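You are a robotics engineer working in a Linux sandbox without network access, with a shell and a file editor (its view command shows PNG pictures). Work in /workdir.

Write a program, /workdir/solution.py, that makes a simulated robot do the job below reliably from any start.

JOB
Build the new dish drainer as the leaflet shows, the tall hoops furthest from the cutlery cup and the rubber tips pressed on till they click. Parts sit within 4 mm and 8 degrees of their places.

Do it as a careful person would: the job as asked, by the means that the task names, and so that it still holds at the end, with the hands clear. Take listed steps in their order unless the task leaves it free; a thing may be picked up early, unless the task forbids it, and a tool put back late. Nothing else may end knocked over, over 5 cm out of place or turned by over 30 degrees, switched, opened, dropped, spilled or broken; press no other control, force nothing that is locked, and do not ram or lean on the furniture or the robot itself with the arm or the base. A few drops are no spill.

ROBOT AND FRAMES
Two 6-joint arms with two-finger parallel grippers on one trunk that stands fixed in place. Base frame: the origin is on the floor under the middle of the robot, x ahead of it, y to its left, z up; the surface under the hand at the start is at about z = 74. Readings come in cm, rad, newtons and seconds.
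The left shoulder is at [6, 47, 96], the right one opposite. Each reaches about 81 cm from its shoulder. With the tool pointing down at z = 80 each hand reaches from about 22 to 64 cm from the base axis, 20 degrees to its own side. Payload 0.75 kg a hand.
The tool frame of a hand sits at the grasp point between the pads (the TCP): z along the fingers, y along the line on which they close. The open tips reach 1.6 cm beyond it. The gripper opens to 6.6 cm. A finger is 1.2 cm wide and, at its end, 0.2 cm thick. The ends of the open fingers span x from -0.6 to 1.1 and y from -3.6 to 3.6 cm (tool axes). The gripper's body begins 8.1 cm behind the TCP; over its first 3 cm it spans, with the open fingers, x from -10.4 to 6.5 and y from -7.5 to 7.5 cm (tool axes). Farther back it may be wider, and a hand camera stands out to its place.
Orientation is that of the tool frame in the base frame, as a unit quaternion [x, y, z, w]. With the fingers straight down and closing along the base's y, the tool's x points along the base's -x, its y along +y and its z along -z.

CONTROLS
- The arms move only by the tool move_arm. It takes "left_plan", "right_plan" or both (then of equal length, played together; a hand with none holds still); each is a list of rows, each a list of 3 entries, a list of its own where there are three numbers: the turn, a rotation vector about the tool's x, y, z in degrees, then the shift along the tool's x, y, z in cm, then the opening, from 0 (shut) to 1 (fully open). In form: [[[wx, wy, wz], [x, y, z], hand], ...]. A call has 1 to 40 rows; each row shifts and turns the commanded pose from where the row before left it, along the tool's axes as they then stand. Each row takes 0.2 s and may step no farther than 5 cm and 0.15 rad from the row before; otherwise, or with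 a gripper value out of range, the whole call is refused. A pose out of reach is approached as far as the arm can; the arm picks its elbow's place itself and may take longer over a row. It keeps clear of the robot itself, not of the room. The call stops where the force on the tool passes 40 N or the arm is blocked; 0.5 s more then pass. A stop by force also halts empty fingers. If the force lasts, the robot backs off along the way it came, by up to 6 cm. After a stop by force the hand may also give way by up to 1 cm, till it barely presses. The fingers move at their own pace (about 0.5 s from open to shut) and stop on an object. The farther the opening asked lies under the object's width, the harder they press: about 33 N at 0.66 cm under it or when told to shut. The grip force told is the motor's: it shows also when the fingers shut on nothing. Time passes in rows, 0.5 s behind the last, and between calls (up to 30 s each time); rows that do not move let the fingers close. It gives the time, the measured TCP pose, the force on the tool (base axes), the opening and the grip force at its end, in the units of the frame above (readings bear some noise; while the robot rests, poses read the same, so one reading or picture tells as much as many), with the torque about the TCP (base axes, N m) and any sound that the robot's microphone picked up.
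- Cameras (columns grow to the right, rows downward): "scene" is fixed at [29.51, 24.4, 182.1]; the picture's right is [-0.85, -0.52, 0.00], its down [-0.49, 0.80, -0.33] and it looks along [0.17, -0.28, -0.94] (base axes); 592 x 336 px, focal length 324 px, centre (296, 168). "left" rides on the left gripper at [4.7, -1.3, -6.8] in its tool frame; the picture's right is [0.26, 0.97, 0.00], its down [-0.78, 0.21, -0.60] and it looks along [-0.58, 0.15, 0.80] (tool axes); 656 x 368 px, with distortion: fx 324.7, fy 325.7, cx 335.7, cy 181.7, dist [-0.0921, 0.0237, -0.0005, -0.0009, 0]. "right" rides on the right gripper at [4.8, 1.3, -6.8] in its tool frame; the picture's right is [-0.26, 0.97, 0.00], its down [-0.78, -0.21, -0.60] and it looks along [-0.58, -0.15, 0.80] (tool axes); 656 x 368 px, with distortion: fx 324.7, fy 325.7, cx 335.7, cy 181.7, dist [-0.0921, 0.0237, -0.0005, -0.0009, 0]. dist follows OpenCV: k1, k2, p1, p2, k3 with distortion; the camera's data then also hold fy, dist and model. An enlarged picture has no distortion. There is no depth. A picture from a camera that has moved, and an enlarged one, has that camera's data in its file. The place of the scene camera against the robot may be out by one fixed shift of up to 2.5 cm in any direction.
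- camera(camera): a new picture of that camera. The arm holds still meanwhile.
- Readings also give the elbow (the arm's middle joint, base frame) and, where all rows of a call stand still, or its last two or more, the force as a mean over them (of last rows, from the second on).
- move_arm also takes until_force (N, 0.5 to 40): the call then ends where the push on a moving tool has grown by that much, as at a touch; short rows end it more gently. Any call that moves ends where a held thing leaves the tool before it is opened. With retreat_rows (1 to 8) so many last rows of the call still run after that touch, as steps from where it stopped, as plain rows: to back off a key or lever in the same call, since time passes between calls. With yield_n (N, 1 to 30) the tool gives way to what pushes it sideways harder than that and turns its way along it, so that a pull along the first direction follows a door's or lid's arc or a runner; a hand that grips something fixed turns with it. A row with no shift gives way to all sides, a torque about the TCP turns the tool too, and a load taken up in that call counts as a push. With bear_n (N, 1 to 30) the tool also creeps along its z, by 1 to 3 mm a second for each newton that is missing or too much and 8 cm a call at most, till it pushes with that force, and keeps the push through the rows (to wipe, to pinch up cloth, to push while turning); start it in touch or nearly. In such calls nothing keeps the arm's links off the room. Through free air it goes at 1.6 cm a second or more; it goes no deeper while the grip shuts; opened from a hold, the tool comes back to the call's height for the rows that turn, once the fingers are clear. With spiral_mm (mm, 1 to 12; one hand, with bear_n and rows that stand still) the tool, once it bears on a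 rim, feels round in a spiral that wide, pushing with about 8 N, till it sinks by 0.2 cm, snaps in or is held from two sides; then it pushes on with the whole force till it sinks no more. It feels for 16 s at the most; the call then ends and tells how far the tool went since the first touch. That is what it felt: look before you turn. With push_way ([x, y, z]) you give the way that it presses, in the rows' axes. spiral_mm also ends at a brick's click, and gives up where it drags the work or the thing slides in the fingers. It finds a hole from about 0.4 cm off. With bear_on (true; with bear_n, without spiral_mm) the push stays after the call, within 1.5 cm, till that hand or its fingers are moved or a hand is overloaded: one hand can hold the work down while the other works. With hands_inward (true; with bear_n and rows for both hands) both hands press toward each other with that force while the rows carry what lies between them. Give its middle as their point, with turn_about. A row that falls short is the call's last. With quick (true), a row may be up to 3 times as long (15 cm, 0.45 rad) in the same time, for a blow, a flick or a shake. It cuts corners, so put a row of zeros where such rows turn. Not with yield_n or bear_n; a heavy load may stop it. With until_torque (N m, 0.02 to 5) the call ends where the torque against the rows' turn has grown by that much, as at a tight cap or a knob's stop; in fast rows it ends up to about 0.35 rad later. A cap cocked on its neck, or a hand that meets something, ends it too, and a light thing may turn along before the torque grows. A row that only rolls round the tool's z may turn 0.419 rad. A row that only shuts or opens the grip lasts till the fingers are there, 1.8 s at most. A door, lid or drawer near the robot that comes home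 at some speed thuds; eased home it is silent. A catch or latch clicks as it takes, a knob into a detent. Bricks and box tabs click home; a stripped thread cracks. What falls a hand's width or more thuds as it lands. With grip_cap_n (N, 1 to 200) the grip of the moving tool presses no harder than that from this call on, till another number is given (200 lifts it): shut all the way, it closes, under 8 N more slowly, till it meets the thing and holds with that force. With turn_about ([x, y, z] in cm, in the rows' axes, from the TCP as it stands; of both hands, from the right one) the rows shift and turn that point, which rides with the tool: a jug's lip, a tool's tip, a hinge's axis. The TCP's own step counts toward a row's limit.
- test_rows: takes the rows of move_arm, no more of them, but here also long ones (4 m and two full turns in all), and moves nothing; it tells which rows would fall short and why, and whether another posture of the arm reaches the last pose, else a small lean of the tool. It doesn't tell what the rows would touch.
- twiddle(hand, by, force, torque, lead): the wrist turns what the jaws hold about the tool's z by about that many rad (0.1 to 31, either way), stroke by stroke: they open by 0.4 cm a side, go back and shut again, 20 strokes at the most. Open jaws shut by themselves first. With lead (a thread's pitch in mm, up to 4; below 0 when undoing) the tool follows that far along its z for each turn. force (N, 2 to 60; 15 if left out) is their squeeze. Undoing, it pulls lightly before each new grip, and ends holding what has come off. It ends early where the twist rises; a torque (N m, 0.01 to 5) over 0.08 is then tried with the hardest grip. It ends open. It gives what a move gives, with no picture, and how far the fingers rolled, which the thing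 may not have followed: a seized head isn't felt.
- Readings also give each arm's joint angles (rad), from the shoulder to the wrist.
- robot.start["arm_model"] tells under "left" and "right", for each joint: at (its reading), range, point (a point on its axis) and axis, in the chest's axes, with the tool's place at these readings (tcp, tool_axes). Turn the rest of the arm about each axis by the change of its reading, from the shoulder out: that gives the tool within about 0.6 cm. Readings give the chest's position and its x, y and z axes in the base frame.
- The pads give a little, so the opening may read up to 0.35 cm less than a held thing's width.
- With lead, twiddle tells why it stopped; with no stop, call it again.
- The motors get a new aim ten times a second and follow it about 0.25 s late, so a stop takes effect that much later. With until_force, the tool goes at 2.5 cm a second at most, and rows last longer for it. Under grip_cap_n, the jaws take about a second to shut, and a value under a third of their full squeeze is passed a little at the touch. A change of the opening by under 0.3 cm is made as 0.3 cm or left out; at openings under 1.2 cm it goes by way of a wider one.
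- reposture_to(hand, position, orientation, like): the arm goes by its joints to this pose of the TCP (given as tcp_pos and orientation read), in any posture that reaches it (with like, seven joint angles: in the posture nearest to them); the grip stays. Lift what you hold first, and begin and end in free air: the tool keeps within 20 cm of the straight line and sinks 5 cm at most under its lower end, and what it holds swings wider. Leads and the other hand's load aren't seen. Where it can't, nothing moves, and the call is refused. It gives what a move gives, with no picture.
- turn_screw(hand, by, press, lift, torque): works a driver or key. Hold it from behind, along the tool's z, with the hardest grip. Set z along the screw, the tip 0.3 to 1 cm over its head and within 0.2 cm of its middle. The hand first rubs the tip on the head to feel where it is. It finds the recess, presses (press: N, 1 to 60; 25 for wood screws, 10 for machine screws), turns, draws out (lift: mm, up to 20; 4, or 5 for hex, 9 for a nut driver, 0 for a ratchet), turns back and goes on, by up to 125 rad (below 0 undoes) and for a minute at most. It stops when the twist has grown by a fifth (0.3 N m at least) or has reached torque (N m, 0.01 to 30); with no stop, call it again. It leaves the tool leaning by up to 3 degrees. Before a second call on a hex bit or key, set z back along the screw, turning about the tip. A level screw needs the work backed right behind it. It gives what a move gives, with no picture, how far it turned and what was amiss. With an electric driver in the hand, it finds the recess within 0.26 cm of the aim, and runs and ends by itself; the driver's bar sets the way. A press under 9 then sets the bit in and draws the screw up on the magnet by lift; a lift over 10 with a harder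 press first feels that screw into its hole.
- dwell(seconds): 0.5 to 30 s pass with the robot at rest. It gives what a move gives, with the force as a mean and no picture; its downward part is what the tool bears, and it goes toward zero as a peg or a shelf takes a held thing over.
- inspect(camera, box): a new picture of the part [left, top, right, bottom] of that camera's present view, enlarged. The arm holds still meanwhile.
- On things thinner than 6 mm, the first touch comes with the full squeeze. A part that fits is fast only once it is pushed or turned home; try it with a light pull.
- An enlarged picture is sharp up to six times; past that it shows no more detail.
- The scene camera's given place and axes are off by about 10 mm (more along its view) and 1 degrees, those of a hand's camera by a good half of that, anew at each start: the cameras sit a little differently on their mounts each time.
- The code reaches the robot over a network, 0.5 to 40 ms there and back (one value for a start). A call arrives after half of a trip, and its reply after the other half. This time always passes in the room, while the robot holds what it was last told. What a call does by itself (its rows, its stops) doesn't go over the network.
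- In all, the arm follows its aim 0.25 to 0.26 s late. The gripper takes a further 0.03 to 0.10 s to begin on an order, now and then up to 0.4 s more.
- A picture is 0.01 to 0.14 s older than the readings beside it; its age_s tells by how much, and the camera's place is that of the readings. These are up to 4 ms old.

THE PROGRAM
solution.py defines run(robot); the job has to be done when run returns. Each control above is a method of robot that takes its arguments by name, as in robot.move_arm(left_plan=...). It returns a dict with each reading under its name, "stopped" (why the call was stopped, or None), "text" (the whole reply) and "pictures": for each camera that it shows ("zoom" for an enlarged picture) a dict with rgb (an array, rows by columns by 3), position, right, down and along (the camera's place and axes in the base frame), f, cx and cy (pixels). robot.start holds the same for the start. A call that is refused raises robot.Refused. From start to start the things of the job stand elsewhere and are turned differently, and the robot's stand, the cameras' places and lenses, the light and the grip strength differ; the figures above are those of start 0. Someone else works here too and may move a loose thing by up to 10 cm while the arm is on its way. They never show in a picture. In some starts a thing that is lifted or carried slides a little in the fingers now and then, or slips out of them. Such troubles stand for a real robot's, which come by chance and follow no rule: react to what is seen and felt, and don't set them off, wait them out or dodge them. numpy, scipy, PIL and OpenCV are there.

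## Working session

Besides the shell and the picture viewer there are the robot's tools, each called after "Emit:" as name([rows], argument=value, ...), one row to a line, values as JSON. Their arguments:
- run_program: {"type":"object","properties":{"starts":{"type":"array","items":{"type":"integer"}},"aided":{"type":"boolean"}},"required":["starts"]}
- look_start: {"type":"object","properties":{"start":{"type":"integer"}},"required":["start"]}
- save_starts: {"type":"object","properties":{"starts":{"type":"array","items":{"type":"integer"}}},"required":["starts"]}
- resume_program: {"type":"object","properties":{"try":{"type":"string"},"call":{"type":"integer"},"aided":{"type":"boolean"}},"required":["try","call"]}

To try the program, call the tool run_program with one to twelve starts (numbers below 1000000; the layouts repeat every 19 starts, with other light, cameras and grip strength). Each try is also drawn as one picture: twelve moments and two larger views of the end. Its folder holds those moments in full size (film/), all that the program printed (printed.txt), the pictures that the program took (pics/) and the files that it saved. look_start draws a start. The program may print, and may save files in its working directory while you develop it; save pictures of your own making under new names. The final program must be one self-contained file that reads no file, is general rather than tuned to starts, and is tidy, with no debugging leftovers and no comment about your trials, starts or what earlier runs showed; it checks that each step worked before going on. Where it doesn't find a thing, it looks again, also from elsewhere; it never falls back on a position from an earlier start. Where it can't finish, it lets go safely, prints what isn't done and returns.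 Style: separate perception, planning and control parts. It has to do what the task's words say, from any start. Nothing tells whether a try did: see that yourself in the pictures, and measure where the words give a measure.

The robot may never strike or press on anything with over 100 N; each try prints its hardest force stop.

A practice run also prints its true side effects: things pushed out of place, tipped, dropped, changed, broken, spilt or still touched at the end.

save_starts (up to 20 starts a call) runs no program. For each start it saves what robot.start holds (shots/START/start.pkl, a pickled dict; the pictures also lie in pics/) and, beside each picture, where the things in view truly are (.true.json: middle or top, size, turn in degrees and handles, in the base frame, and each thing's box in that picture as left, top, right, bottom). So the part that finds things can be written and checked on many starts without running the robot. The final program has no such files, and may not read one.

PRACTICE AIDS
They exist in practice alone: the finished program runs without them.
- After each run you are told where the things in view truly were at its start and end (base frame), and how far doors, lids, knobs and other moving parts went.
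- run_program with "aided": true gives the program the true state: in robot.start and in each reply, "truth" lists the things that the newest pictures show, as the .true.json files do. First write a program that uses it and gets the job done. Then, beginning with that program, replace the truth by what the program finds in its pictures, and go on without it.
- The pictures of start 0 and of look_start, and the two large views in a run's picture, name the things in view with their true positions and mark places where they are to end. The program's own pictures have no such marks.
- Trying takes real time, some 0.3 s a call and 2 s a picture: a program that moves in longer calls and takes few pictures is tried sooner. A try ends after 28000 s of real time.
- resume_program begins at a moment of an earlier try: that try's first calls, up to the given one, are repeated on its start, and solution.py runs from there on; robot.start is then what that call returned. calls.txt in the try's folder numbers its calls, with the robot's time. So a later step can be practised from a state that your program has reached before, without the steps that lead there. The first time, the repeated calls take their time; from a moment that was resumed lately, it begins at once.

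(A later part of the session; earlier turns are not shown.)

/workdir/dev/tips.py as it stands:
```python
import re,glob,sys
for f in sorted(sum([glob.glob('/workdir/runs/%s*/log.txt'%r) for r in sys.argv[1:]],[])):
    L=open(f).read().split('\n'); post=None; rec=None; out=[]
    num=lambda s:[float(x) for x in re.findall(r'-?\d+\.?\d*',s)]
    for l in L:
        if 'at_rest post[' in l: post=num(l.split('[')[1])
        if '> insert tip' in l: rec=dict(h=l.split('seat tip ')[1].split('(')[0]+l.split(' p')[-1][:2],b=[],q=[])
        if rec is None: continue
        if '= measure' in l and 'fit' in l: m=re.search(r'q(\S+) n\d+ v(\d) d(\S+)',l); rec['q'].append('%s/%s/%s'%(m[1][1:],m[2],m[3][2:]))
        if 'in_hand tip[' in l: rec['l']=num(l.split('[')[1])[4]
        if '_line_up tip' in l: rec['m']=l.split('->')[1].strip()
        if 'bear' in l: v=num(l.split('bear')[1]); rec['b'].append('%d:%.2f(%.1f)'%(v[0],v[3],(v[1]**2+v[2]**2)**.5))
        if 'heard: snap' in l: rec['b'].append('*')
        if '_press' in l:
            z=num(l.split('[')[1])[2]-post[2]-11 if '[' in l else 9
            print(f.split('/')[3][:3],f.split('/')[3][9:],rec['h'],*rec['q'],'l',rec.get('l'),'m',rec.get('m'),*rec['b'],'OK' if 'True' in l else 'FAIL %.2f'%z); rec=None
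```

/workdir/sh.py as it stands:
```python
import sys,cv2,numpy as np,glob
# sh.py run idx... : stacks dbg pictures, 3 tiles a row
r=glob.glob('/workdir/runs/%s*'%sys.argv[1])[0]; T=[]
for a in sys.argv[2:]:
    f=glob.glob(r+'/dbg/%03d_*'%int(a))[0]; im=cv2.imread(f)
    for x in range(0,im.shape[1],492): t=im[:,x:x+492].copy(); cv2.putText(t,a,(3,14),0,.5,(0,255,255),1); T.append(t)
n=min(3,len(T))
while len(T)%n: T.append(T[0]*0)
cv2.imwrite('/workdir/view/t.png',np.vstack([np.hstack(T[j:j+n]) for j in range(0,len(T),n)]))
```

Emit:
run_program(starts=[149,150,151,152,153,159,161,167])

```text
start 149: the program ran to its end; ended at 2187 s after 1159 calls; force stops 0; side effects: none; picture: runs/049_start149/film.png
truly, at the start (base frame, cm): drainer deck middle [52.2, -9.1, 75.5], turned -96.0 degrees; tall plate hoop middle [58.4, 32.3, 79.3], turned -89.0 degrees; tall plate hoop middle [43.1, 23.5, 79.3], turned -89.0 degrees; tall plate hoop middle [58.5, 23.7, 79.3], turned -89.0 degrees; tall plate hoop middle [43.0, 32.1, 79.3], turned -89.0 degrees; low saucer hoop middle [58.5, 28.0, 77.6], turned -89.0 degrees; low saucer hoop middle [43.2, 19.2, 77.6], turned -89.0 degrees; low saucer hoop middle [58.6, 19.4, 77.6], turned -89.0 degrees; low saucer hoop middle [43.1, 27.8, 77.6], turned -89.0 degrees; beech drainer handle middle [58.6, 15.1, 77.4], turned -89.0 degrees; beech drainer handle middle [43.2, 14.9, 77.4], turned -89.0 degrees; beech glass post middle [64.1, -34.8, 80.4], turned -92.0 degrees; beech glass post middle [63.9, -40.3, 80.4], turned -92.0 degrees; beech glass post middle [63.8, -45.8, 80.4], turned -92.0 degrees; black cutlery cup middle [51.7, -36.5, 78.4], turned -92.0 degrees; teal cutlery divider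 middle [56.9, -48.6, 79.3], turned -92.0 degrees
truly, at the end (base frame, cm): drainer deck middle [52.2, -9.1, 75.5], turned -96.0 degrees; tall plate hoop middle [49.0, -1.7, 80.3], turned -96.0 degrees; tall plate hoop middle [49.3, 1.2, 80.3], turned -96.0 degrees; tall plate hoop middle [48.7, -4.3, 80.3], turned -96.0 degrees; tall plate hoop middle [49.6, 3.5, 80.3], turned 84.0 degrees; low saucer hoop middle [47.9, -11.8, 78.6], turned 84.0 degrees; low saucer hoop middle [48.2, -9.2, 78.6], turned -96.0 degrees; low saucer hoop middle [47.6, -14.2, 78.6], turned 84.0 degrees; low saucer hoop middle [48.5, -6.6, 78.6], turned 84.0 degrees; beech drainer handle middle [50.5, -25.1, 78.4], turned 84.0 degrees; beech drainer handle middle [54.0, 6.8, 78.4], turned -96.0 degrees; beech glass post middle [59.9, -14.0, 81.4], turned -102.0 degrees; beech glass post middle [61.6, 0.9, 81.4], turned -24.0 degrees; beech glass post middle [60.7, -6.5, 81.4], turned -108.0 degrees; black cutlery cup middle [46.6, -19.5, 79.4], turned -96.0 degrees; teal cutlery divider middle [46.6, -19.5, 80.7], turned 84.0 degrees

start 150: the program ran to its end; ended at 2197 s after 1204 calls; force stops 0; side effects: none; picture: runs/049_start150/film.png
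truly, at the start (base frame, cm): drainer deck middle [41.4, -8.7, 75.5], turned -93.0 degrees; tall plate hoop middle [49.3, 34.0, 79.3], turned -96.0 degrees; tall plate hoop middle [33.1, 27.2, 79.3], turned -96.0 degrees; tall plate hoop middle [48.4, 25.5, 79.3], turned -96.0 degrees; tall plate hoop middle [34.0, 35.7, 79.3], turned -96.0 degrees; low saucer hoop middle [48.8, 29.7, 77.6], turned -96.0 degrees; low saucer hoop middle [32.6, 22.9, 77.6], turned -96.0 degrees; low saucer hoop middle [47.9, 21.2, 77.6], turned -96.0 degrees; low saucer hoop middle [33.5, 31.5, 77.6], turned -96.0 degrees; beech drainer handle middle [47.4, 16.9, 77.4], turned -96.0 degrees; beech drainer handle middle [32.1, 18.7, 77.4], turned -96.0 degrees; beech glass post middle [51.5, -32.6, 80.4], turned -86.0 degrees; beech glass post middle [51.9, -38.1, 80.4], turned -86.0 degrees; beech glass post middle [52.2, -43.6, 80.4], turned -86.0 degrees; black cutlery cup middle [39.4, -35.4, 78.4], turned -86.0 degrees; teal cutlery divider middle [45.6, -47.0, 79.3], turned -86.0 degrees
truly, at the end (base frame, cm): drainer deck middle [41.4, -8.7, 75.5], turned -93.0 degrees; tall plate hoop middle [37.7, -3.8, 80.3], turned 87.0 degrees; tall plate hoop middle [38.0, 3.8, 80.3], turned -93.0 degrees; tall plate hoop middle [37.7, -1.2, 80.3], turned -93.0 degrees; tall plate hoop middle [37.9, 1.2, 80.3], turned -93.0 degrees; low saucer hoop middle [37.1, -14.2, 78.6], turned -93.0 degrees; low saucer hoop middle [37.5, -6.4, 78.6], turned 87.0 degrees; low saucer hoop middle [37.3, -11.6, 78.6], turned -93.0 degrees; low saucer hoop middle [37.4, -9.0, 78.6], turned 87.0 degrees; beech drainer handle middle [40.7, -24.5, 78.4], turned -93.0 degrees; beech drainer handle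 middle [42.2, 7.3, 78.4], turned -93.0 degrees; beech glass post middle [49.8, -5.6, 81.4], turned -94.0 degrees; beech glass post middle [50.1, 1.9, 81.4], turned 13.0 degrees; beech glass post middle [49.4, -13.1, 81.4], turned 165.0 degrees; black cutlery cup middle [36.4, -19.5, 79.4], turned 87.0 degrees; teal cutlery divider middle [36.4, -19.6, 80.7], turned 87.0 degrees

start 151: the program ran to its end; ended at 2133 s after 1137 calls; force stops 0; side effects: none; picture: runs/049_start151/film.png
truly, at the start (base frame, cm): drainer deck middle [42.6, 0.8, 75.5], turned -84.0 degrees; tall plate hoop middle [49.0, 41.8, 79.3], turned -91.0 degrees; tall plate hoop middle [33.4, 33.6, 79.3], turned -91.0 degrees; tall plate hoop middle [48.8, 33.2, 79.3], turned -91.0 degrees; tall plate hoop middle [33.6, 42.2, 79.3], turned -91.0 degrees; low saucer hoop middle [33.4, 29.3, 77.6], turned -91.0 degrees; low saucer hoop middle [48.7, 28.9, 77.6], turned -91.0 degrees; low saucer hoop middle [33.5, 37.9, 77.6], turned -91.0 degrees; beech drainer handle middle [48.7, 24.6, 77.4], turned -91.0 degrees; beech drainer handle middle [33.3, 25.0, 77.4], turned -91.0 degrees; beech glass post middle [52.1, -23.8, 80.4], turned -90.0 degrees; beech glass post middle [52.1, -29.3, 80.4], turned -90.0 degrees; beech glass post middle [52.1, -34.8, 80.4], turned -90.0 degrees; black cutlery cup middle [39.8, -25.8, 78.4], turned -90.0 degrees; teal cutlery divider middle [45.3, -37.8, 79.3], turned -90.0 degrees; black sponge dish middle [36.3, -37.8, 75.7], turned -90.0 degrees
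truly, at the end (base frame, cm): drainer deck middle [42.6, 0.8, 75.5], turned -84.0 degrees; tall plate hoop middle [38.1, 5.0, 80.3], turned 96.0 degrees; tall plate hoop middle [37.2, 12.5, 80.3], turned 96.0 degrees; tall plate hoop middle [37.8, 7.9, 80.3], turned -84.0 degrees; tall plate hoop middle [37.5, 10.2, 80.3], turned -84.0 degrees; low saucer hoop middle [39.3, -5.3, 78.6], turned 96.0 degrees; low saucer hoop middle [38.4, 2.5, 78.6], turned 96.0 degrees; low saucer hoop middle [39.0, -2.7, 78.6], turned -84.0 degrees; low saucer hoop middle [38.7, -0.1, 78.6], turned 96.0 degrees; beech drainer handle middle [44.3, -15.1, 78.4], turned 96.0 degrees; beech drainer handle middle [40.9, 16.7, 78.4], turned -84.0 degrees; beech glass post middle [50.4, 5.2, 81.4], turned 38.0 degrees; beech glass post middle [49.5, 12.6, 81.4], turned 38.0 degrees; beech glass post middle [51.2, -2.3, 81.4], turned -174.0 degrees; black cutlery cup middle [39.4, -10.6, 79.4], turned -84.0 degrees; teal cutlery divider middle [39.4, -10.5, 80.7], turned 96.0 degrees

start 152: the program ran to its end; ended at 2350 s after 1198 calls; force stops 0; side effects: none; picture: runs/049_start152/film.png
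truly, at the start (base frame, cm): drainer deck middle [48.1, -9.8, 75.5], turned -86.0 degrees; tall plate hoop middle [53.4, 32.8, 79.3], turned -93.0 degrees; tall plate hoop middle [37.7, 24.9, 79.3], turned -93.0 degrees; tall plate hoop middle [53.0, 24.2, 79.3], turned -93.0 degrees; tall plate hoop middle [38.0, 33.5, 79.3], turned -93.0 degrees; low saucer hoop middle [53.2, 28.5, 77.6], turned -93.0 degrees; low saucer hoop middle [37.5, 20.6, 77.6], turned -93.0 degrees; low saucer hoop middle [52.9, 19.9, 77.6], turned -93.0 degrees; low saucer hoop middle [37.9, 29.2, 77.6], turned -93.0 degrees; beech drainer handle middle [52.7, 15.6, 77.4], turned -93.0 degrees; beech drainer handle middle [37.3, 16.3, 77.4], turned -93.0 degrees; beech glass post middle [57.1, -33.8, 80.4], turned -90.0 degrees; beech glass post middle [57.1, -39.3, 80.4], turned -90.0 degrees; black cutlery cup middle [44.8, -35.8, 78.4], turned -90.0 degrees; black sponge dish middle [41.3, -47.8, 75.7], turned -90.0 degrees; teal rubber tip middle [33.3, -33.8, 75.4], turned -90.0 degrees
truly, at the end (base frame, cm): drainer deck middle [48.1, -9.8, 75.5], turned -86.0 degrees; tall plate hoop middle [43.9, -5.6, 80.3], turned -86.0 degrees; tall plate hoop middle [43.4, 2.2, 80.3], turned 94.0 degrees; tall plate hoop middle [43.7, -3.0, 80.3], turned -86.0 degrees; tall plate hoop middle [43.5, -0.4, 80.3], turned 94.0 degrees; low saucer hoop middle [44.5, -15.7, 78.6], turned 94.0 degrees; low saucer hoop middle [44.0, -8.0, 78.6], turned 94.0 degrees; low saucer hoop middle [44.3, -13.1, 78.6], turned 94.0 degrees; low saucer hoop middle [44.2, -10.4, 78.6], turned 94.0 degrees; beech drainer handle middle [49.1, -25.8, 78.4], turned 93.0 degrees; beech drainer handle middle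 [47.2, 6.2, 78.4], turned 94.0 degrees; beech glass post middle [56.1, -5.8, 81.4], turned -58.0 degrees; beech glass post middle [55.7, 1.7, 81.4], turned 63.0 degrees; beech glass post middle [56.6, -13.3, 81.4], turned -70.0 degrees; black cutlery cup middle [44.4, -21.1, 79.4], turned -86.0 degrees; teal cutlery divider middle [44.4, -21.0, 80.7], turned 93.0 degrees

start 153: the program ran to its end; ended at 3086 s after 1569 calls; force stops 0; side effects: none; picture: runs/049_start153/film.png
truly, at the start (base frame, cm): drainer deck middle [56.7, 0.9, 75.5], turned -87.0 degrees; tall plate hoop middle [62.3, 42.8, 79.3], turned -95.0 degrees; tall plate hoop middle [46.2, 35.6, 79.3], turned -95.0 degrees; tall plate hoop middle [61.6, 34.3, 79.3], turned -95.0 degrees; tall plate hoop middle [47.0, 44.2, 79.3], turned -95.0 degrees; low saucer hoop middle [61.9, 38.6, 77.6], turned -95.0 degrees; low saucer hoop middle [45.8, 31.4, 77.6], turned -95.0 degrees; low saucer hoop middle [61.2, 30.0, 77.6], turned -95.0 degrees; low saucer hoop middle [46.6, 39.9, 77.6], turned -95.0 degrees; beech drainer handle middle [60.8, 25.7, 77.4], turned -95.0 degrees; beech drainer handle middle [45.5, 27.1, 77.4], turned -95.0 degrees; beech glass post middle [64.6, -24.5, 80.4], turned -90.0 degrees; beech glass post middle [64.6, -30.0, 80.4], turned -90.0 degrees; beech glass post middle [64.6, -35.5, 80.4], turned -90.0 degrees; black cutlery cup middle [52.3, -26.4, 78.4], turned -90.0 degrees; teal cutlery divider middle [57.7, -38.5, 79.3], turned -90.0 degrees
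truly, at the end (base frame, cm): drainer deck middle [56.8, 0.9, 75.5], turned -87.0 degrees; tall plate hoop middle [52.5, 5.3, 80.3], turned -87.0 degrees; tall plate hoop middle [52.2, 13.2, 80.3], turned 93.0 degrees; tall plate hoop middle [52.4, 8.2, 80.3], turned -87.0 degrees; tall plate hoop middle [52.3, 10.5, 80.3], turned -87.0 degrees; low saucer hoop middle [53.1, -5.0, 78.6], turned -87.0 degrees; low saucer hoop middle [52.7, 2.6, 78.6], turned -87.0 degrees; low saucer hoop middle [53.0, -2.4, 78.6], turned -87.0 degrees; low saucer hoop middle [52.8, 0.2, 78.6], turned 93.0 degrees; beech drainer handle middle [57.6, -15.1, 78.4], turned 93.0 degrees; beech drainer handle middle [56.0, 16.7, 78.4], turned 93.0 degrees; beech glass post middle [65.2, -2.7, 81.4], turned -42.0 degrees; beech glass post middle [64.4, 12.3, 81.4], turned -59.0 degrees; beech glass post middle [64.8, 4.8, 81.4], turned -24.0 degrees; black cutlery cup middle [52.3, -26.4, 78.4], turned -90.0 degrees; teal cutlery divider middle [57.7, -38.5, 79.3], turned -90.0 degrees

start 159: the program ran to its end; ended at 2428 s after 1227 calls; force stops 0; side effects: none; picture: runs/049_start159/film.png
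truly, at the start (base frame, cm): drainer deck middle [52.5, 5.1, 75.5], turned -91.0 degrees; tall plate hoop middle [55.8, 50.2, 79.3], turned -88.0 degrees; tall plate hoop middle [40.8, 41.0, 79.3], turned -88.0 degrees; tall plate hoop middle [56.2, 41.6, 79.3], turned -88.0 degrees; tall plate hoop middle [40.5, 49.6, 79.3], turned -88.0 degrees; low saucer hoop middle [56.0, 45.9, 77.6], turned -88.0 degrees; low saucer hoop middle [41.0, 36.7, 77.6], turned -88.0 degrees; low saucer hoop middle [56.4, 37.3, 77.6], turned -88.0 degrees; low saucer hoop middle [40.6, 45.3, 77.6], turned -88.0 degrees; beech drainer handle middle [56.5, 33.0, 77.4], turned -88.0 degrees; beech drainer handle middle [41.1, 32.4, 77.4], turned -88.0 degrees; beech glass post middle [62.7, -19.0, 80.4], turned -92.0 degrees; beech glass post middle [62.5, -24.5, 80.4], turned -92.0 degrees; beech glass post middle [62.4, -29.9, 80.4], turned -92.0 degrees; black cutlery cup middle [50.3, -20.6, 78.4], turned -92.0 degrees; teal cutlery divider middle [55.5, -32.8, 79.3], turned -92.0 degrees
truly, at the end (base frame, cm): drainer deck middle [50.0, 3.9, 75.5], turned -95.0 degrees; tall plate hoop middle [46.7, 11.3, 80.3], turned -95.0 degrees; tall plate hoop middle [46.9, 13.9, 80.3], turned -95.0 degrees; tall plate hoop middle [46.5, 8.9, 80.3], turned -95.0 degrees; tall plate hoop middle [47.1, 16.5, 80.3], turned -95.0 degrees; low saucer hoop middle [45.8, 1.2, 78.6], turned 85.0 degrees; low saucer hoop middle [46.0, 3.8, 78.6], turned 85.0 degrees; low saucer hoop middle [45.6, -1.4, 78.6], turned -95.0 degrees; low saucer hoop middle [46.3, 6.3, 78.6], turned 85.0 degrees; beech drainer handle middle [48.7, -12.0, 78.4], turned 85.0 degrees; beech drainer handle middle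 [51.5, 19.8, 78.4], turned 85.0 degrees; beech glass post middle [59.2, 14.1, 81.4], turned 29.0 degrees; beech glass post middle [57.9, -0.8, 81.4], turned -7.0 degrees; beech glass post middle [58.5, 6.7, 81.4], turned -50.0 degrees; black cutlery cup middle [44.6, -6.7, 79.4], turned 85.0 degrees; teal cutlery divider middle [44.7, -6.7, 80.7], turned 85.0 degrees

start 161: the program ran to its end; ended at 2537 s after 1291 calls; force stops 0; side effects: none; picture: runs/049_start161/film.png
truly, at the start (base frame, cm): drainer deck middle [53.5, -14.5, 75.5], turned -87.0 degrees; tall plate hoop middle [59.5, 28.5, 79.3], turned -91.0 degrees; tall plate hoop middle [43.9, 20.2, 79.3], turned -91.0 degrees; tall plate hoop middle [59.3, 19.9, 79.3], turned -91.0 degrees; tall plate hoop middle [44.1, 28.8, 79.3], turned -91.0 degrees; low saucer hoop middle [59.4, 24.2, 77.6], turned -91.0 degrees; low saucer hoop middle [43.8, 15.9, 77.6], turned -91.0 degrees; low saucer hoop middle [59.2, 15.6, 77.6], turned -91.0 degrees; low saucer hoop middle [44.0, 24.5, 77.6], turned -91.0 degrees; beech drainer handle middle [59.1, 11.3, 77.4], turned -91.0 degrees; beech drainer handle middle [43.7, 11.6, 77.4], turned -91.0 degrees; beech glass post middle [62.1, -38.8, 80.4], turned -90.0 degrees; beech glass post middle [62.1, -44.3, 80.4], turned -90.0 degrees; beech glass post middle [62.1, -49.8, 80.4], turned -90.0 degrees; black cutlery cup middle [49.8, -40.8, 78.4], turned -90.0 degrees; teal cutlery divider middle [55.3, -52.8, 79.3], turned -90.0 degrees
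truly, at the end (base frame, cm): drainer deck middle [53.5, -14.5, 75.5], turned -87.0 degrees; tall plate hoop middle [49.2, -9.8, 80.3], turned 93.0 degrees; tall plate hoop middle [48.7, -2.5, 80.3], turned 93.0 degrees; tall plate hoop middle [49.0, -7.5, 80.3], turned 94.0 degrees; tall plate hoop middle [48.9, -4.9, 80.3], turned -87.0 degrees; low saucer hoop middle [49.9, -20.5, 78.6], turned 93.0 degrees; low saucer hoop middle [49.3, -12.7, 78.6], turned 93.0 degrees; low saucer hoop middle [49.7, -17.8, 78.6], turned 93.0 degrees; low saucer hoop middle [49.5, -15.3, 78.6], turned 93.0 degrees; beech drainer handle middle [54.5, -30.5, 78.4], turned 93.0 degrees; beech drainer handle middle [52.5, 1.5, 78.4], turned -87.0 degrees; beech glass post middle [61.9, -18.0, 81.4], turned -72.0 degrees; beech glass post middle [61.5, -10.5, 81.4], turned -51.0 degrees; beech glass post middle [61.0, -3.0, 81.4], turned 13.0 degrees; black cutlery cup middle [49.7, -25.8, 79.4], turned 93.0 degrees; teal cutlery divider middle [49.7, -25.7, 80.7], turned 93.0 degrees

start 167: the program ran to its end; ended at 2523 s after 1328 calls; force stops 0; side effects: none; picture: runs/049_start167/film.png
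truly, at the start (base frame, cm): drainer deck middle [56.6, 1.1, 75.5], turned -91.0 degrees; tall plate hoop middle [61.2, 42.0, 79.3], turned -88.0 degrees; tall plate hoop middle [46.2, 32.8, 79.3], turned -88.0 degrees; tall plate hoop middle [61.6, 33.4, 79.3], turned -88.0 degrees; tall plate hoop middle [45.8, 41.4, 79.3], turned -88.0 degrees; low saucer hoop middle [61.4, 37.7, 77.6], turned -88.0 degrees; low saucer hoop middle [46.3, 28.5, 77.6], turned -88.0 degrees; low saucer hoop middle [61.7, 29.1, 77.6], turned -88.0 degrees; low saucer hoop middle [46.0, 37.1, 77.6], turned -88.0 degrees; beech drainer handle middle [61.9, 24.8, 77.4], turned -88.0 degrees; beech drainer handle middle [46.5, 24.2, 77.4], turned -88.0 degrees; beech glass post middle [69.0, -25.2, 80.4], turned -96.0 degrees; beech glass post middle [68.4, -30.7, 80.4], turned -96.0 degrees; beech glass post middle [67.9, -36.2, 80.4], turned -96.0 degrees; black cutlery cup middle [56.6, -25.9, 78.4], turned -96.0 degrees; teal cutlery divider middle [60.8, -38.4, 79.3], turned -96.0 degrees
truly, at the end (base frame, cm): drainer deck middle [54.2, 0.1, 75.5], turned -95.0 degrees; tall plate hoop middle [50.9, 7.5, 80.3], turned -95.0 degrees; tall plate hoop middle [51.1, 10.1, 80.3], turned -95.0 degrees; tall plate hoop middle [50.7, 5.2, 80.3], turned -95.0 degrees; tall plate hoop middle [51.4, 12.9, 80.3], turned -95.0 degrees; low saucer hoop middle [50.0, -2.8, 78.6], turned -95.0 degrees; low saucer hoop middle [50.2, 0.0, 78.6], turned -95.0 degrees; low saucer hoop middle [49.7, -5.1, 78.6], turned -95.0 degrees; low saucer hoop middle [50.5, 2.6, 78.6], turned 85.0 degrees; beech drainer handle middle [52.7, -15.7, 78.4], turned 85.0 degrees; beech drainer handle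 middle [55.7, 16.0, 78.4], turned -95.0 degrees; beech glass post middle [62.0, -4.6, 81.4], turned -96.0 degrees; beech glass post middle [63.4, 10.3, 81.4], turned -34.0 degrees; beech glass post middle [62.7, 2.9, 81.4], turned -24.0 degrees; black cutlery cup middle [48.8, -10.4, 79.4], turned -95.0 degrees; teal cutlery divider middle [48.8, -10.3, 80.7], turned -95.0 degrees
```

```bash
cd /workdir; for d in runs/049_start*; do echo "$d: $(tr '\n' '|' < $d/printed.txt | cut -c1-600)"; done; python3 dev/tips.py 049 | cut -c1-200
```

```text
runs/049_start149: 
runs/049_start150: 
runs/049_start151: 
runs/049_start152: 
runs/049_start153: 
runs/049_start159: 
runs/049_start161: 
runs/049_start167: 
049 149 r40 .58/2/055 .97/4/067 l 0.2 m 0.07 6:0.47(0.1) * 10:0.02(0.0) OK
049 149 r50 .67/2/049 .99/3/064 l 2.2 m 0.03 6:0.51(0.1) * 10:0.11(0.2) OK
049 149 r30 .62/2/058 .14/3/061 l 0.9 m 0.06 * 6:0.11(0.1) OK
049 150 r9  .59/2/059 .96/4/073 l 0.5 m 0.03 6:0.48(0.1) 10:0.45(0.2) 14:0.33(0.3) * 18:-0.12(0.5) OK
049 150 r29 .70/2/053 .08/4/066 l 1.7 m 0.04 6:0.44(0.2) * 10:-0.01(0.1) OK
049 150 r9  .71/2/058 .04/5/073 l 0.9 m 0.05 6:0.34(0.2) * 10:-0.06(0.1) OK
049 151 r39 .61/2/059 .93/3/069 l 1.7 m 0.08 6:0.50(0.2) * 10:0.04(0.1) OK
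049 151 l0  .75/2/044 .01/5/068 l 0.9 m 0.03 6:0.40(0.2) * 10:-0.03(0.1) OK
049 151 r20 .67/2/044 .02/4/065 l 0.4 m 0.07 6:0.40(0.1) * 10:-0.04(0.1) OK
049 152 r30 .75/2/056 .92/4/066 l 0.7 m 0.05 6:0.48(0.3) * 10:0.05(0.1) OK
049 152 r39 .71/2/054 .02/5/072 l 0.9 m 0.05 6:0.37(0.2) * 10:-0.02(0.1) OK
049 152 r19 .73/2/048 .08/5/079 l 2.6 m 0.06 6:0.45(0.2) * 10:0.05(0.2) OK
049 153 l50 .66/2/055 .10/4/062 l 1.9 m 0.06 6:0.41(0.1) * 10:-0.04(0.0) OK
049 153 l39 .75/2/055 .98/5/063 l 3.1 m 0.08 6:0.47(0.2) * 10:0.06(0.0) OK
049 153 r59 .71/2/045 .73/5/071 l 0.4 m 0.14 6:1.14(0.3) 10:1.10(0.4) FAIL 1.24
049 153 r60 .52/2/064 .74/5/078 l 0.8 m 0.07 6:1.02(0.2) 10:0.97(0.3) FAIL 1.09
049 153 r60 .59/2/053 .74/5/081 l 1.3 m 0.04 6:1.13(0.3) 10:1.08(0.4) FAIL 1.33
049 153 r62 .69/2/051 .74/5/074 l 2.6 m 0.04 6:1.15(0.3) 10:1.13(0.3) FAIL 1.32
049 153 r60 .73/2/040 .73/5/072 l 1.5 m 0.03 6:1.17(0.3) 10:1.16(0.3) FAIL 1.27
049 153 r60 .76/2/044 .88/5/069 l 1.0 m 0.07 6:1.11(0.3) 10:1.08(0.3) FAIL 1.22
049 153 r60 .73/2/040 .76/5/087 l 0.6 m 0.06 6:1.09(0.3) 10:1.08(0.3) FAIL 1.22
049 153 r61 .56/2/057 .77/5/070 l 1.5 m 0.05 6:1.19(0.3) 10:1.16(0.4) FAIL 1.43
049 153 r61 .61/2/045 .77/5/080 l 2.0 m 0.03 FAIL 1.33
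049 153 r60 .41/2/064 .77/5/070 l 1.1 m 0.03 6:1.09(0.2) 10:1.07(0.2) FAIL 1.23
049 153 r60 .72/2/041 .69/5/075 l 0.7 m 0.09 6:1.13(0.3) 10:1.09(0.3) FAIL 1.24
049 153 r60 .73/2/045 .78/5/069 l 1.0 m 0.03 FAIL 1.37
049 153 r60 .53/2/055 .66/5/082 l 1.1 m 0.05 FAIL 1.40
049 153 r60 .59/2/057 .80/5/075 l 1.1 m 0.05 6:1.10(0.2) 10:1.08(0.3) FAIL 1.31
049 153 r60 .74/2/044 .74/5/069 l 2.0 m 0.06 6:1.19(0.3) 10:1.16(0.3) FAIL 1.31
049 153 r63 .65/2/052 .76/5/073 l 3.2 m 0.06 6:1.20(0.3) 10:1.15(0.4) FAIL 1.29
049 159 l30 .75/2/052 .11/5/082 l 1.4 m 0.04 6:0.41(0.2) * 10:-0.02(0.1) OK
049 159 l20 .58/2/064 .02/5/071 l 2.3 m 0.03 6:0.45(0.2) * 10:0.01(0.0) OK
049 159 r50 .73/2/040 .93/4/068 l 0.5 m 0.02 6:0.47(0.1) * 10:0.04(0.0) OK
049 161 r30 .68/2/061 .92/5/074 l 1.9 m 0.02 6:0.42(0.3) * 10:0.05(0.1) OK
049 161 r39 .71/2/048 .87/4/063 l 1.3 m 0.03 6:0.39(0.1) * 10:-0.00(0.1) OK
049 161 r20 .44/2/056 .86/5/103 l 1.3 m 0.06 6:0.39(0.2) * 10:-0.04(0.1) OK
049 167 l50 .78/2/051 .83/5/063 l 1.7 m 0.05 6:0.44(0.1) * 10:0.01(0.1) OK
049 167 l39 .41/2/067 .01/4/067 l 0.8 m 0.03 6:0.45(0.1) * 10:0.02(0.1) OK
049 167 r50 .50/2/058 .03/5/062 l 1.8 m 0.03 6:0.54(0.1) * 10:0.13(0.1) OK
```

```bash
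cd /workdir; grep -n "seat tip" runs/049_start153/log.txt | cut -c1-220 | head -20; python3 lg.py 049 -q | cut -c1-170 | grep -v '^\s*$' | awk '/## 049_start153/{f=1} /## 049_start159/{f=0} f' | head -50
```

```text
329: 809 1607  = choose seat tip -> tip[40.71 -35.52 74.37 h169 l0.2] plan 4.7 r(0.1,0.0,1.7 p10 l0 c0.0) rest r(0.1,0.0,1.7 p10 l0 c0.1) 
335: 819 1625  = choose seat tip -> tip[40.97 -35.50 76.87 h-11 l0.4] plan 4.7 r(-0.0,-0.1,1.7 p10 l0 c0.0) rest r(-0.0,-0.1,1.7 p10 l0 c0.1) 
343: 837 1671  = choose seat tip -> tip[41.31 -0.07 73.94 h-132 l0.4] plan 2.2 l(0.4,0.0,1.5 p50 l0 c1.3) insert l(0.4,0.0,1.5 p50 l0 c0.1) 
370: 889 1787  = choose seat tip -> tip[40.81 -29.95 74.33 h16 l0.9] plan 4.7 r(0.1,0.0,1.7 p10 l0 c0.0) rest r(0.1,0.0,1.7 p10 l0 c0.1) 
376: 898 1809  = choose seat tip -> tip[40.68 -29.98 79.66 h-14 l0.5] plan 5.1 r(-0.0,-0.1,1.5 p10 l0 c0.0) rest r(-0.0,-0.1,1.5 p10 l0 c0.5) 
384: 913 1845  = choose seat tip -> tip[41.41 -0.13 73.92 h-117 l0.2] plan 2.2 l(0.4,0.0,1.5 p50 l0 c1.3) insert l(0.4,0.0,1.5 p50 l0 c0.1) 
391: 925 1870  = choose seat tip -> tip[41.42 -0.17 76.41 h168 l0.2] plan 0.9 l(0.3,-0.0,1.6 p50 l0 c0.0) insert l(0.3,-0.0,1.6 p50 l0 c0.1) 
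392: 925 1870  > insert tip[41.42 -0.17 76.41 h168 l0.2] seat tip l(0.3,-0.0,1.6 p50 l0 c0.1)
408: 960 1932  = choose seat tip -> tip[40.83 -24.40 74.38 h-5 l0.5] plan 4.2 r(0.1,0.0,1.7 p10 l0 c0.0) rest r(0.1,0.0,1.7 p10 l0 c0.1) 
414: 971 1958  = choose seat tip -> tip[40.75 -24.70 78.69 h-5 l0.7] plan 4.4 r(0.0,-0.1,1.6 p10 l0 c0.0) rest r(0.0,-0.1,1.6 p10 l0 c0.2) 
422: 987 1992  = choose seat tip -> tip[41.53 -0.14 73.92 h-102 l0.4] plan 1.7 l(0.4,0.0,1.6 p40 l0 c1.0) insert l(0.4,0.0,1.6 p40 l0 c0.0) 
429:1003 2017  = choose seat tip -> tip[41.58 -0.22 76.53 h-177 l0.2] plan 0.7 l(0.3,0.1,1.7 p39 l0 c0.0) insert l(0.3,0.1,1.7 p39 l0 c0.0) 
430:1003 2017  > insert tip[41.58 -0.22 76.53 h-177 l0.2] seat tip l(0.3,0.1,1.7 p39 l0 c0.0)
445:1038 2076  = choose seat tip -> tip[40.38 8.56 75.58 h165 l178.5] noplan 
450:1043 2095  = choose seat tip -> tip[40.39 8.52 75.61 h165 l178.7] plan 15.1 l(0.5,0.0,0.4 p140 l0 c3.5) rest l(0.5,0.0,0.4 p140 l0 c1.1) 
456:1053 2110  = choose seat tip -> tip[40.28 8.53 77.84 h149 l178.6] plan 12.0 l(0.5,0.0,0.4 p140 l0 c0.0) rest l(0.5,0.0,0.4 p140 l0 c1.4) 
464:1072 2153  = choose seat tip -> tip[39.27 10.90 74.97 h93 l89.9] plan 3.8 r(0.6,0.0,1.4 p60 l0 c2.3) insert r(0.6,0.0,1.4 p60 l0 c0.1) 
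470:1082 2172  = choose seat tip -> tip[39.10 10.81 87.71 h-177 l89.9] plan 1.6 r(0.8,-0.1,1.2 p59 l0 c0.0) insert r(0.8,-0.1,1.2 p59 l0 c0.3) 
471:1082 2172  > insert tip[39.10 10.81 87.71 h-177 l89.9] seat tip r(0.8,-0.1,1.2 p59 l0 c0.3)
485:1125 2242  = choose seat tip -> tip[65.05 -3.00 92.81 h-162 l0.5] plan 1.6 r(0.8,-0.1,1.4 p60 l0 c0.0) insert r(0.8,-0.1,1.4 p60 l0 c0.2) 
## 049_start153
13 tip: pickR set_R pickL (glance q0.00 073) (q0.00 074)
    @851 PRINT Looking again, as the tip is not where it was.
    reco find surv
    @866 find tip 2 of 3 [40.82 -24.53 74.36 h-5 l0.3] [40.78 -30.02 74.39 h16 l0.3] 076_find 076_find
    @878 find tip 1 of 1 [40.37 8.52 75.69 h165 l176.6] 077_find 077_find
    @882 PRINT WAY tip [40.82 -24.53 74.36 h-5 l0.3] -> [40.83 -24.40 74.38 h-5 l0.5] 0.92 0.86 079_way
    @885 PRINT WAY tip [40.78 -30.02 74.39 h16 l0.3] -> [40.81 -29.95 74.33 h16 l0.9] 1.14 1.08 081_way
    @889 PRINT WAY tip [40.37 8.52 75.69 h165 l176.6] -> [40.38 8.56 75.58 h165 l178.5] 1.14 1.14 083_way
    pickR set_R pickL inseL 0.06 b6 CLICK b10 0.07/0.3 0.03/0.2
15 tip:
    @1038 PRINT Looking again, as no way was found to bring the tip to its place.
    reco pickL set_L pickR inseR 0.14 b6 b10
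    @1123 PRINT Looking again, as the tip did not go in.
    reco 0.04/0.3 inseR 0.07 b6 b10
    @1152 PRINT Looking again, as the tip did not go in.
    reco 0.15/0.3 inseR 0.04 b6 b10
    @1179 PRINT Looking again, as the tip did not go in.
    reco 0.10/0.2 inseR 0.04 b6 b10
    @1207 PRINT Looking again, as the tip did not go in.
    reco 0.13/0.3 inseR 0.03 b6 b10
    @1235 PRINT Looking again, as the tip did not go in.
    reco 0.15/0.3 inseR 0.07 b6 b10
    @1261 PRINT Looking again, as the tip did not go in.
    reco 0.10/0.3 inseR 0.06 b6 b10
    @1292 PRINT Looking again, as the tip did not go in.
    reco 0.09/0.3 inseR 0.05 b6 b10
    @1320 PRINT Looking again, as the tip did not go in.
    reco 0.11/0.2 inseR 0.03
    @1346 PRINT Looking again, as the tip did not go in.
    reco 0.12/0.3 inseR 0.03 b6 b10
    @1373 PRINT Looking again, as the tip did not go in.
    reco 0.13/0.3 inseR 0.09 b6 b10
    @1406 PRINT Looking again, as the tip did not go in.
    reco 0.10/0.2 inseR 0.03
    @1438 PRINT Looking again, as the tip did not go in.
    reco 0.20/0.3 inseR 0.05
    @1475 PRINT Looking again, as the tip did not go in.
    reco 0.09/0.4 inseR 0.05 b6 b10
    @1506 PRINT Looking again, as the tip did not go in.
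    reco 0.10/0.3 inseR 0.06 b6 b10
    @1533 PRINT Looking again, as the tip did not go in.
    reco 0.17/0.2 inseR 0.06 b6 b10
    @1560 PRINT Looking again, as the tip did not go in.
    reco 0.09/0.3
    @1561 PRINT Gave up: the tip would not go in. Not put in: tip (1), sponge dish (1), cup (1), divider (1)
    put_
1569 3086  END real 1970 cpu 231 mb 384
```

```bash
cd /workdir; cat src/44_fit.py src/46_search.py; python3 sh.py 049_start153 77 81 83
```

```text
# ======================================================================================
# Perception: fitting a body's outline to pictures
# ======================================================================================
def hulls(view, body, frame):
    """For each piece: its corners on the outline, as points and as pixels."""
    points = apply(frame, body.corners)
    pixels = view.project(points).astype(np.float32)
    for span in body.spans:
        order = cv2.convexHull(pixels[span], returnPoints=False)[:, 0] + span.start
        yield points[order], pixels[order]


def covered(view, things):
    """The view with pictures of the depth and the material of its blockers and of these (body, pose) pairs."""
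    shapes = []
    for body, frame in [*view.blockers, *things]:
        local = apply(inverse(view.pose) @ frame, body.corners)
        if local[:, 2].max() < 1:
            continue
        pixels = view.project(np.c_[local[:, :2], np.maximum(local[:, 2], 0.5)], np.eye(4))
        if np.all(pixels.max(axis=0) > 0) and np.all(pixels.min(axis=0) < view.size):
            pixels, firsts = pixels.round().astype(np.int32), [span.start for span in body.spans]
            depths = np.add.reduceat(local[:, 2], firsts) / np.diff([*firsts, len(local)])
            shapes += [(depth, MATERIALS.index(material), pixels[span])
                       for depth, span, material in zip(depths, body.spans, body.materials) if depth > 0]
    view.cover = np.empty((*view.size[::-1], 2), np.float32)
    cv2.rectangle(view.cover, (0, 0), view.size.tolist(), (1e3, -1), cv2.FILLED)
    for depth, material, pixels in sorted(shapes, key=lambda shape: -shape[0]):
        cv2.fillConvexPoly(view.cover, cv2.convexHull(pixels), (float(depth), material))
    return view


def lookup(image, pixels):
    column, row = np.moveaxis(np.clip(pixels.round().astype(int), 0, np.subtract(image.shape[1::-1], 1)), -1, 0)
    return image[row, column]


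# A body that is sought around guess. Spread tells how far it may be turned and shifted in the axes of pivot.
# Nothing of it shows below floor.
Subject = collections.namedtuple("Subject", "body guess pivot spread floor")


class Outline:
    """The part of a body's outline that shows in one view."""

    def __init__(self, view, body, frame, floor):
        self.view, spacing = view, min(0.3, body.size / 20)
        points, normals, kinds, mask = [], [], [], np.zeros(view.size[::-1], np.uint8)
        for material, (corners, pixels) in zip(body.materials, hulls(view, body, frame)):
            cv2.fillConvexPoly(mask, (pixels * 16).astype(np.int32), 1, shift=4)
            corners, sides = np.vstack([corners, corners[:1]]), np.roll(pixels, -1, axis=0) - pixels
            way = np.r_[0, np.cumsum(np.linalg.norm(np.diff(corners, axis=0), axis=1))]
            at = np.arange(spacing / 2, way[-1], spacing)
            points.append(np.column_stack([np.interp(at, way, column) for column in corners.T]))
            normals.append(unit(sides[np.searchsorted(way, at) - 1] @ [[0, -1], [1, 0]]))
            kinds += [MATERIALS.index(material)] * len(at)
        points, normals, kinds = np.vstack(points), np.vstack(normals), np.array(kinds, int)
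        pixels, depth = view.project(points), np.maximum(view.depth(points), 1)
        across = normals * (view.focal[0] / depth)[:, None]
        keep = view.inside(pixels, 2) & (points[:, 2] > floor) & (depth > 3)
        keep &= lookup(mask, pixels + normals * 1.5 + across * 0.05) == 0
        for offset in (0.12, 0.3) if body is HOLES else (-0.15, 0.0, 0.15, 0.3):
            near, material = lookup(view.cover, pixels + across * offset).T
            keep &= (near > depth + 0.5) & (material != kinds) & (material != MATERIALS.index("robot"))
        self.points, self.normals, self.across = points[keep], normals[keep], across[keep]
        self.pixels, self.kinds = pixels[keep], kinds[keep]
        self.coarseness = np.maximum(depth[keep] / view.focal[0] / 0.07, 1)

    def tones(self, offsets):
        """The picture's tones on lines across the outline."""
        tones = np.zeros((len(self.kinds), len(offsets)), np.float32)
        for kind in set(self.kinds):
            chosen = self.kinds == kind
            lines = self.pixels[chosen, None] + self.across[chosen, None] * offsets[:, None]
            tones[chosen] = sample(self.view.tone(MATERIALS[kind]), lines)
        return tones

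    def slopes(self, pivot):
        """How far each outline point moves outward as the body turns and shifts in the axes of pivot."""
        rays = self.view.pose[:3, :2] @ self.normals.T
        sight = unit(self.points - self.view.pose[:3, 3])
        along = self.view.pose[:3, 2]
        outward = (rays.T - along * (np.sum(rays.T * sight, axis=1) / (sight @ along))[:, None]) @ pivot[:3, :3]
        return np.c_[np.cross(apply(inverse(pivot), self.points), outward), outward]


def edge_strength(tones, width):
    """From 0 to 1: how clearly the tone falls outward over this many steps."""
    fall = -ndimage.gaussian_filter1d(tones, width, axis=1, order=1, mode="nearest") * width * 2.5
    return np.tanh(np.maximum(fall, 0))


def doubt(subject, covariance):
    """The standard deviation of a subject's marks, given that of its turn and shift."""
    arms = apply(inverse(subject.pivot) @ subject.guess, subject.body.marks)
    slopes = np.concatenate([np.cross(np.eye(3), arms[:, None]), np.broadcast_to(np.eye(3), (8, 3, 3))], axis=1)
    slopes = slopes @ subject.pivot[:3, :3].T * [1, 1, 0.6]
    return np.sqrt(np.einsum("nik,ij,njk", slopes, covariance, slopes) / 8)


class Fit:
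    """The pose of a subject that best explains some covered views. Quality is the share of its outline that was met."""

    STEP, FEWEST = 0.025, 12

    def __init__(self, views, subject):
        self.views, self.subject, self.spread = views, subject, np.asarray(subject.spread, float)
        self.step, self.count, self.quality, self.doubt = np.zeros(6), 0, 0.0, np.inf
        if self._search() and self._refine(0.2) and self._refine(0.1):
            self._refine(0.06)

    @property
    def pose(self):
        return nudged(self.subject.pivot, self.step) @ inverse(self.subject.pivot) @ self.subject.guess

    @property
    def evenness(self):
        """From 0 to 1: how evenly the outline is met all round. The edge of some other thing meets one side only."""
        met = np.split(self.matched, np.cumsum([len(outline.points) for outline in self.outlines])[:-1])
        bias = sum(np.linalg.norm(outline.normals[hits].sum(axis=0)) for outline, hits in zip(self.outlines, met))
        return 1 - bias / self.matched.sum()

    def _measure(self, reach):
        subject, offsets = self.subject, np.arange(-round(reach / self.STEP), round(reach / self.STEP) + 1) * self.STEP
        self.outlines = [Outline(view, subject.body, self.pose, subject.floor) for view in self.views]
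        self.count = sum(len(outline.points) for outline in self.outlines)
        pivot = shifted(subject.pivot, subject.pivot[:3, :3] @ self.step[3:])
        return (offsets, np.vstack([outline.tones(offsets) for outline in self.outlines]),
                np.vstack([outline.slopes(pivot) for outline in self.outlines]))

    def _search(self):
        """Tries many poses, closer and closer round the best."""
        subject = self.subject
        size = np.linalg.norm(apply(inverse(subject.pivot) @ subject.guess, subject.body.corners), axis=1).max()
        _, tones, slopes = self._measure(min(0.4 + 2.5 * (self.spread[:3].max() * size + self.spread[3:].max()), 3.5))
        if self.count < self.FEWEST:
            return False
        chosen = np.unique(np.linspace(0, self.count - 1, 220).astype(int))
        tones, slopes = tones[chosen], (slopes[chosen] * self.spread / self.STEP).astype(np.float32)
        random, last = np.random.default_rng(0), tones.shape[1] - 1
        tries = random.normal(size=(2000, 6)) * random.uniform(0.2, 1.3, (2000, 1))
        for width in (8, 6, 4, 3, 2):
            strength = edge_strength(tones, width)
            places = np.clip((tries.astype(np.float32) @ slopes.T + (last + 1) / 2).astype(np.int32), 0, last)
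            score = strength[np.arange(len(chosen)), places].mean(axis=1) - 0.004 * np.sum(tries ** 2, axis=1)
            best = tries[np.argsort(-score)[:25]]
            stride = np.linalg.cholesky(np.linalg.inv(slopes.T @ slopes / len(slopes) / width ** 2 + np.eye(6)))
            tries = np.vstack([best, np.repeat(best, 28, axis=0) + random.normal(size=(700, 6)) @ stride.T * 0.45])
        self.step = best[0] * self.spread
        return True

    def _refine(self, window):
        """Moves the outline onto the nearest edges within this distance."""
        offsets, tones, slopes = self._measure(window + 0.3)
        if self.count < self.FEWEST:
            self.quality = 0.0
            return False
        fall = -ndimage.gaussian_filter1d(tones, 1.6, axis=1, order=1, mode="nearest") * 4
        peak = np.argmax(np.tanh(fall) * np.exp(-0.5 * (offsets / window) ** 2), axis=1)
        edges = offsets[peak]
        for _ in range(3):
            share = np.maximum(fall, 1e-6) ** 2 * np.exp(-0.5 * ((offsets - edges[:, None]) / 0.06) ** 2)
            edges = share @ offsets / share.sum(axis=1)
        coarseness = np.concatenate([outline.coarseness for outline in self.outlines])
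        strength = np.tanh(np.maximum(fall[np.arange(self.count), peak], 0) * 2 * coarseness)
        rows, change = np.c_[slopes, np.ones(self.count)], np.zeros(7)
        prior = np.diag(1 / np.r_[self.spread, 0.04] ** 2)
        for scale in (window, window / 2, 0.04, 0.04):
            weight = (strength / (1 + ((edges - rows @ change) / scale / coarseness) ** 2) / 0.08 / coarseness) ** 2
            covariance = np.linalg.inv(rows.T * weight @ rows + prior)
            change = covariance @ (rows.T * weight @ edges - prior @ np.r_[self.step, 0])
        self.step = np.r_[rotation_vector(rotation(change[:3]) @ rotation(self.step[:3])), self.step[3:] + change[3:6]]
        inner, outer = (tones[np.arange(self.count), np.clip(peak + step, 0, len(offsets) - 1)] for step in (-8, 8))
        self.matched = (abs(edges - rows @ change) < 0.08 * coarseness) & (strength > 0.45) & (inner - outer > 0.15)
        self.quality = self.matched.sum() / sum(SHOWING[outline.kinds].sum() for outline in self.outlines)
        self.doubt = doubt(self.subject, covariance[:6, :6])
        return True
# ======================================================================================
# Perception: finding parts
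# ======================================================================================
def spread_out(places, scores, count, cell=2.0, most=20):
    """Indices of the best scores, with no more than most of them from one cell of space."""
    order = np.argsort(-scores)
    cells = np.floor(places[order] / cell) @ [1, 1e3, 1e6]
    grouped = np.argsort(cells, kind="stable")
    ranks = np.arange(len(cells)) - np.searchsorted(cells[grouped], cells[grouped])
    return order[np.sort(grouped[ranks < most])[:count]]


class Search:
    """Finds parts in a box by how surely their materials fill its cells in several views at once."""

    CELL = 0.35
    CONTRAST = {"black": 1.0, "beech": 0.5, "teal": 0.7}

    def __init__(self, views, low, high, table):
        self.views, self.low, self.table = views, np.asarray(low, float), table
        self.random = np.random.default_rng(0)
        cells = np.stack(np.meshgrid(*map(np.arange, low, high, [self.CELL] * 3), indexing="ij"), axis=-1)
        self.pixels = [view.project(cells).astype(np.float32) for view in views]
        self.scales = [view.focal[0] / np.linalg.norm(cells.mean(axis=(0, 1, 2)) - view.pose[:3, 3]) for view in views]

    def _filling(self, material, width):
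        """From 0 to 1 for each cell: how surely it lies in a thing of this material that is no wider than width."""
        sums = 0
        for view, pixels, scale in zip(self.views, self.pixels, self.scales):
            hidden = (view.cover[..., 1] >= 0) & (view.cover[..., 1] != MATERIALS.index("deck"))
            free = 1 - cv2.dilate(hidden.astype(np.uint8), np.ones((5, 5))).astype(np.float32)
            free[[0, -1]] = free[:, [0, -1]] = 0
            tone = cv2.GaussianBlur(view.tone(material), (0, 0), 0.8)
            rise = cv2.morphologyEx(tone, cv2.MORPH_TOPHAT, np.ones((int(width * scale) | 1,) * 2))
            sums = sums + sample(np.dstack([np.clip(rise / self.CONTRAST[material] * 1.5 - 0.5, 0, 1) * free, free]), pixels)
        return sums[..., 0] / (sums[..., 1] + 0.7)

    def _scores(self, fillings, body, turns, places):
        total = 0
        for material, points in body.core.items():
            cells = ((points @ turns.swapaxes(1, 2) + (places - self.low)[:, None]) / self.CELL + 1.5).astype(int)
            filling = fillings[material]
            total = total + filling.take(np.ravel_multi_index(cells.T, filling.shape, mode="clip")).sum(axis=0)
        return total / sum(map(len, body.core.values()))

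    def _proposals(self, body, upright):
        """Poses at which the body is well filled, the best first."""
        width = 3.0 * np.sort(body.high - body.low)[0] + 1.5 if len(body.pieces) > 1 else 1.8 * np.median(body.high - body.low)
        fillings = {material: np.pad(self._filling(material, width), 1) for material in body.core}
        material, points = max(body.core.items(), key=lambda item: len(item[1]))
        seeds = (np.argwhere(fillings[material] > 0.4) - 1) * self.CELL + self.low
        if not len(seeds):
            return []
        random, count = self.random, 60000
        turns = Rotation.from_rotvec(np.outer(random.uniform(-np.pi, np.pi, count), Z))
        if not upright:
            rests = Rotation.from_rotvec(np.array([0 * X, X, -X, Y, -Y, 2 * X]) * np.pi / 2)[random.integers(6, size=count)]
            turns = turns * Rotation.from_rotvec(random.normal(size=(count, 3)) * random.uniform(0, 0.8, (count, 1)) ** 2) * rests
        turns = turns.as_matrix()
        places = random.choice(seeds, count) - np.einsum("nij,nj->ni", turns, random.choice(points, count))
        free = np.array([0, 0, 1, 1, 1, 0] if upright else [1] * 6)
        if upright:
            places[:, 2] = self.table + TRAY_FLOOR
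        scores = self._scores(fillings, body, turns, places)
        best = spread_out(places + turns @ body.middle, scores, 600)
        turns, places, scores = turns[best], places[best], scores[best]
        for size in np.geomspace(0.6, 0.1, 60):
            steps = random.normal(size=(len(best), 6)) * free * np.repeat([0.2, 1], 3) * size
            new_turns = Rotation.from_rotvec(steps[:, :3]).as_matrix() @ turns
            new_places = places + steps[:, 3:] + (turns - new_turns) @ body.middle
            new_scores = self._scores(fillings, body, new_turns, new_places)
            better = new_scores > scores
            turns[better], places[better], scores[better] = new_turns[better], new_places[better], new_scores[better]
        middles, chosen = places + turns @ body.middle, []
        for k in np.argsort(-scores):
            near = np.linalg.norm(middles[chosen] - middles[k], axis=1) < 1.5
            if scores[k] > 0.3 and not np.any(near & (turns[chosen, :, 2] @ turns[k, :, 2] > 0.8)):
                chosen.append(k)
        return [pose(turns[k], places[k]) for k in chosen]

    def stand(self, points, around, things):
        """The level pose near around at which these points are best filled with black, apart from known things."""
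        for view in self.views:
            covered(view, things)
        reach, best = round(12 / self.CELL), (-np.inf, around)
        filling = np.pad(self._filling("black", 3.0), [(2 * reach, 2 * reach)] * 2 + [(0, 0)])
        for turn in np.radians(np.arange(-30, 31)):
            frame = around @ pose(rot_z(turn))
            cells = ((apply(frame, points) - self.low) / self.CELL + 0.5).astype(int) + [reach, reach, 0]
            scores = sum(filling[x:x + 2 * reach + 1, y:y + 2 * reach + 1, z] for x, y, z in cells)
            if scores.max() > best[0]:
                cell = np.unravel_index(scores.argmax(), scores.shape)
                best = (scores.max(), shifted(frame, np.r_[np.subtract(cell, reach) * self.CELL, 0]))
        return best[1]

    def _fit(self, kind, guess, upright):
        """The fit of a part near this guess. One that is partly right is taken as the next guess."""
        body, best = kind.body, None
        for _ in range(4):
            if upright:
                subject = Subject(body, guess, guess, (0.03, 0.03, 0.1, 0.4, 0.4, 0.1), guess[2, 3] + holder_height(kind))
            else:
                subject = Subject(body, guess, guess @ pose(None, body.middle), (min(1 / body.size, 0.3),) * 3 + (0.4,) * 3, 0)
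            fit = Fit(self.views, subject)
            if best and fit.quality < best.quality + 0.02:
                break
            best, guess = fit, fit.pose
            if not 0.2 < fit.quality < 0.8:
                break
        return best

    def find(self, kind, most, things, upright):
        """The poses of up to so many parts of this kind, apart from these known (body, pose) pairs."""
        for view in self.views:
            covered(view, things)
        body, found = kind.body, []
        guesses = self._proposals(body, True)[:2 * most + 6] + ([] if upright else self._proposals(body, False)[:2 * most + 20])
        fits = [self._fit(kind, guess, upright) for guess in guesses]
        ratings = {fit: fit.quality * (min(fit.evenness / 0.6, 1) if kind is POST else 1) for fit in fits if fit.quality}
        for fit in sorted(ratings, key=lambda fit: -ratings[fit] - 0.05 * body.hollow * fit.pose[2, 2]):
            core = apply(fit.pose, np.vstack(list(body.core.values())))
            taken = np.any([other.distances(apply(inverse(frame), core)) < 0
                            for other, frame in things + [(body, frame) for frame in found]], axis=0)
            if ratings[fit] > (0.72 if fallen(fit.pose) else 0.53) and fit.doubt < 0.4 and taken.mean() < 0.1:
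                found.append(fit.pose)
        return found[:most]
```

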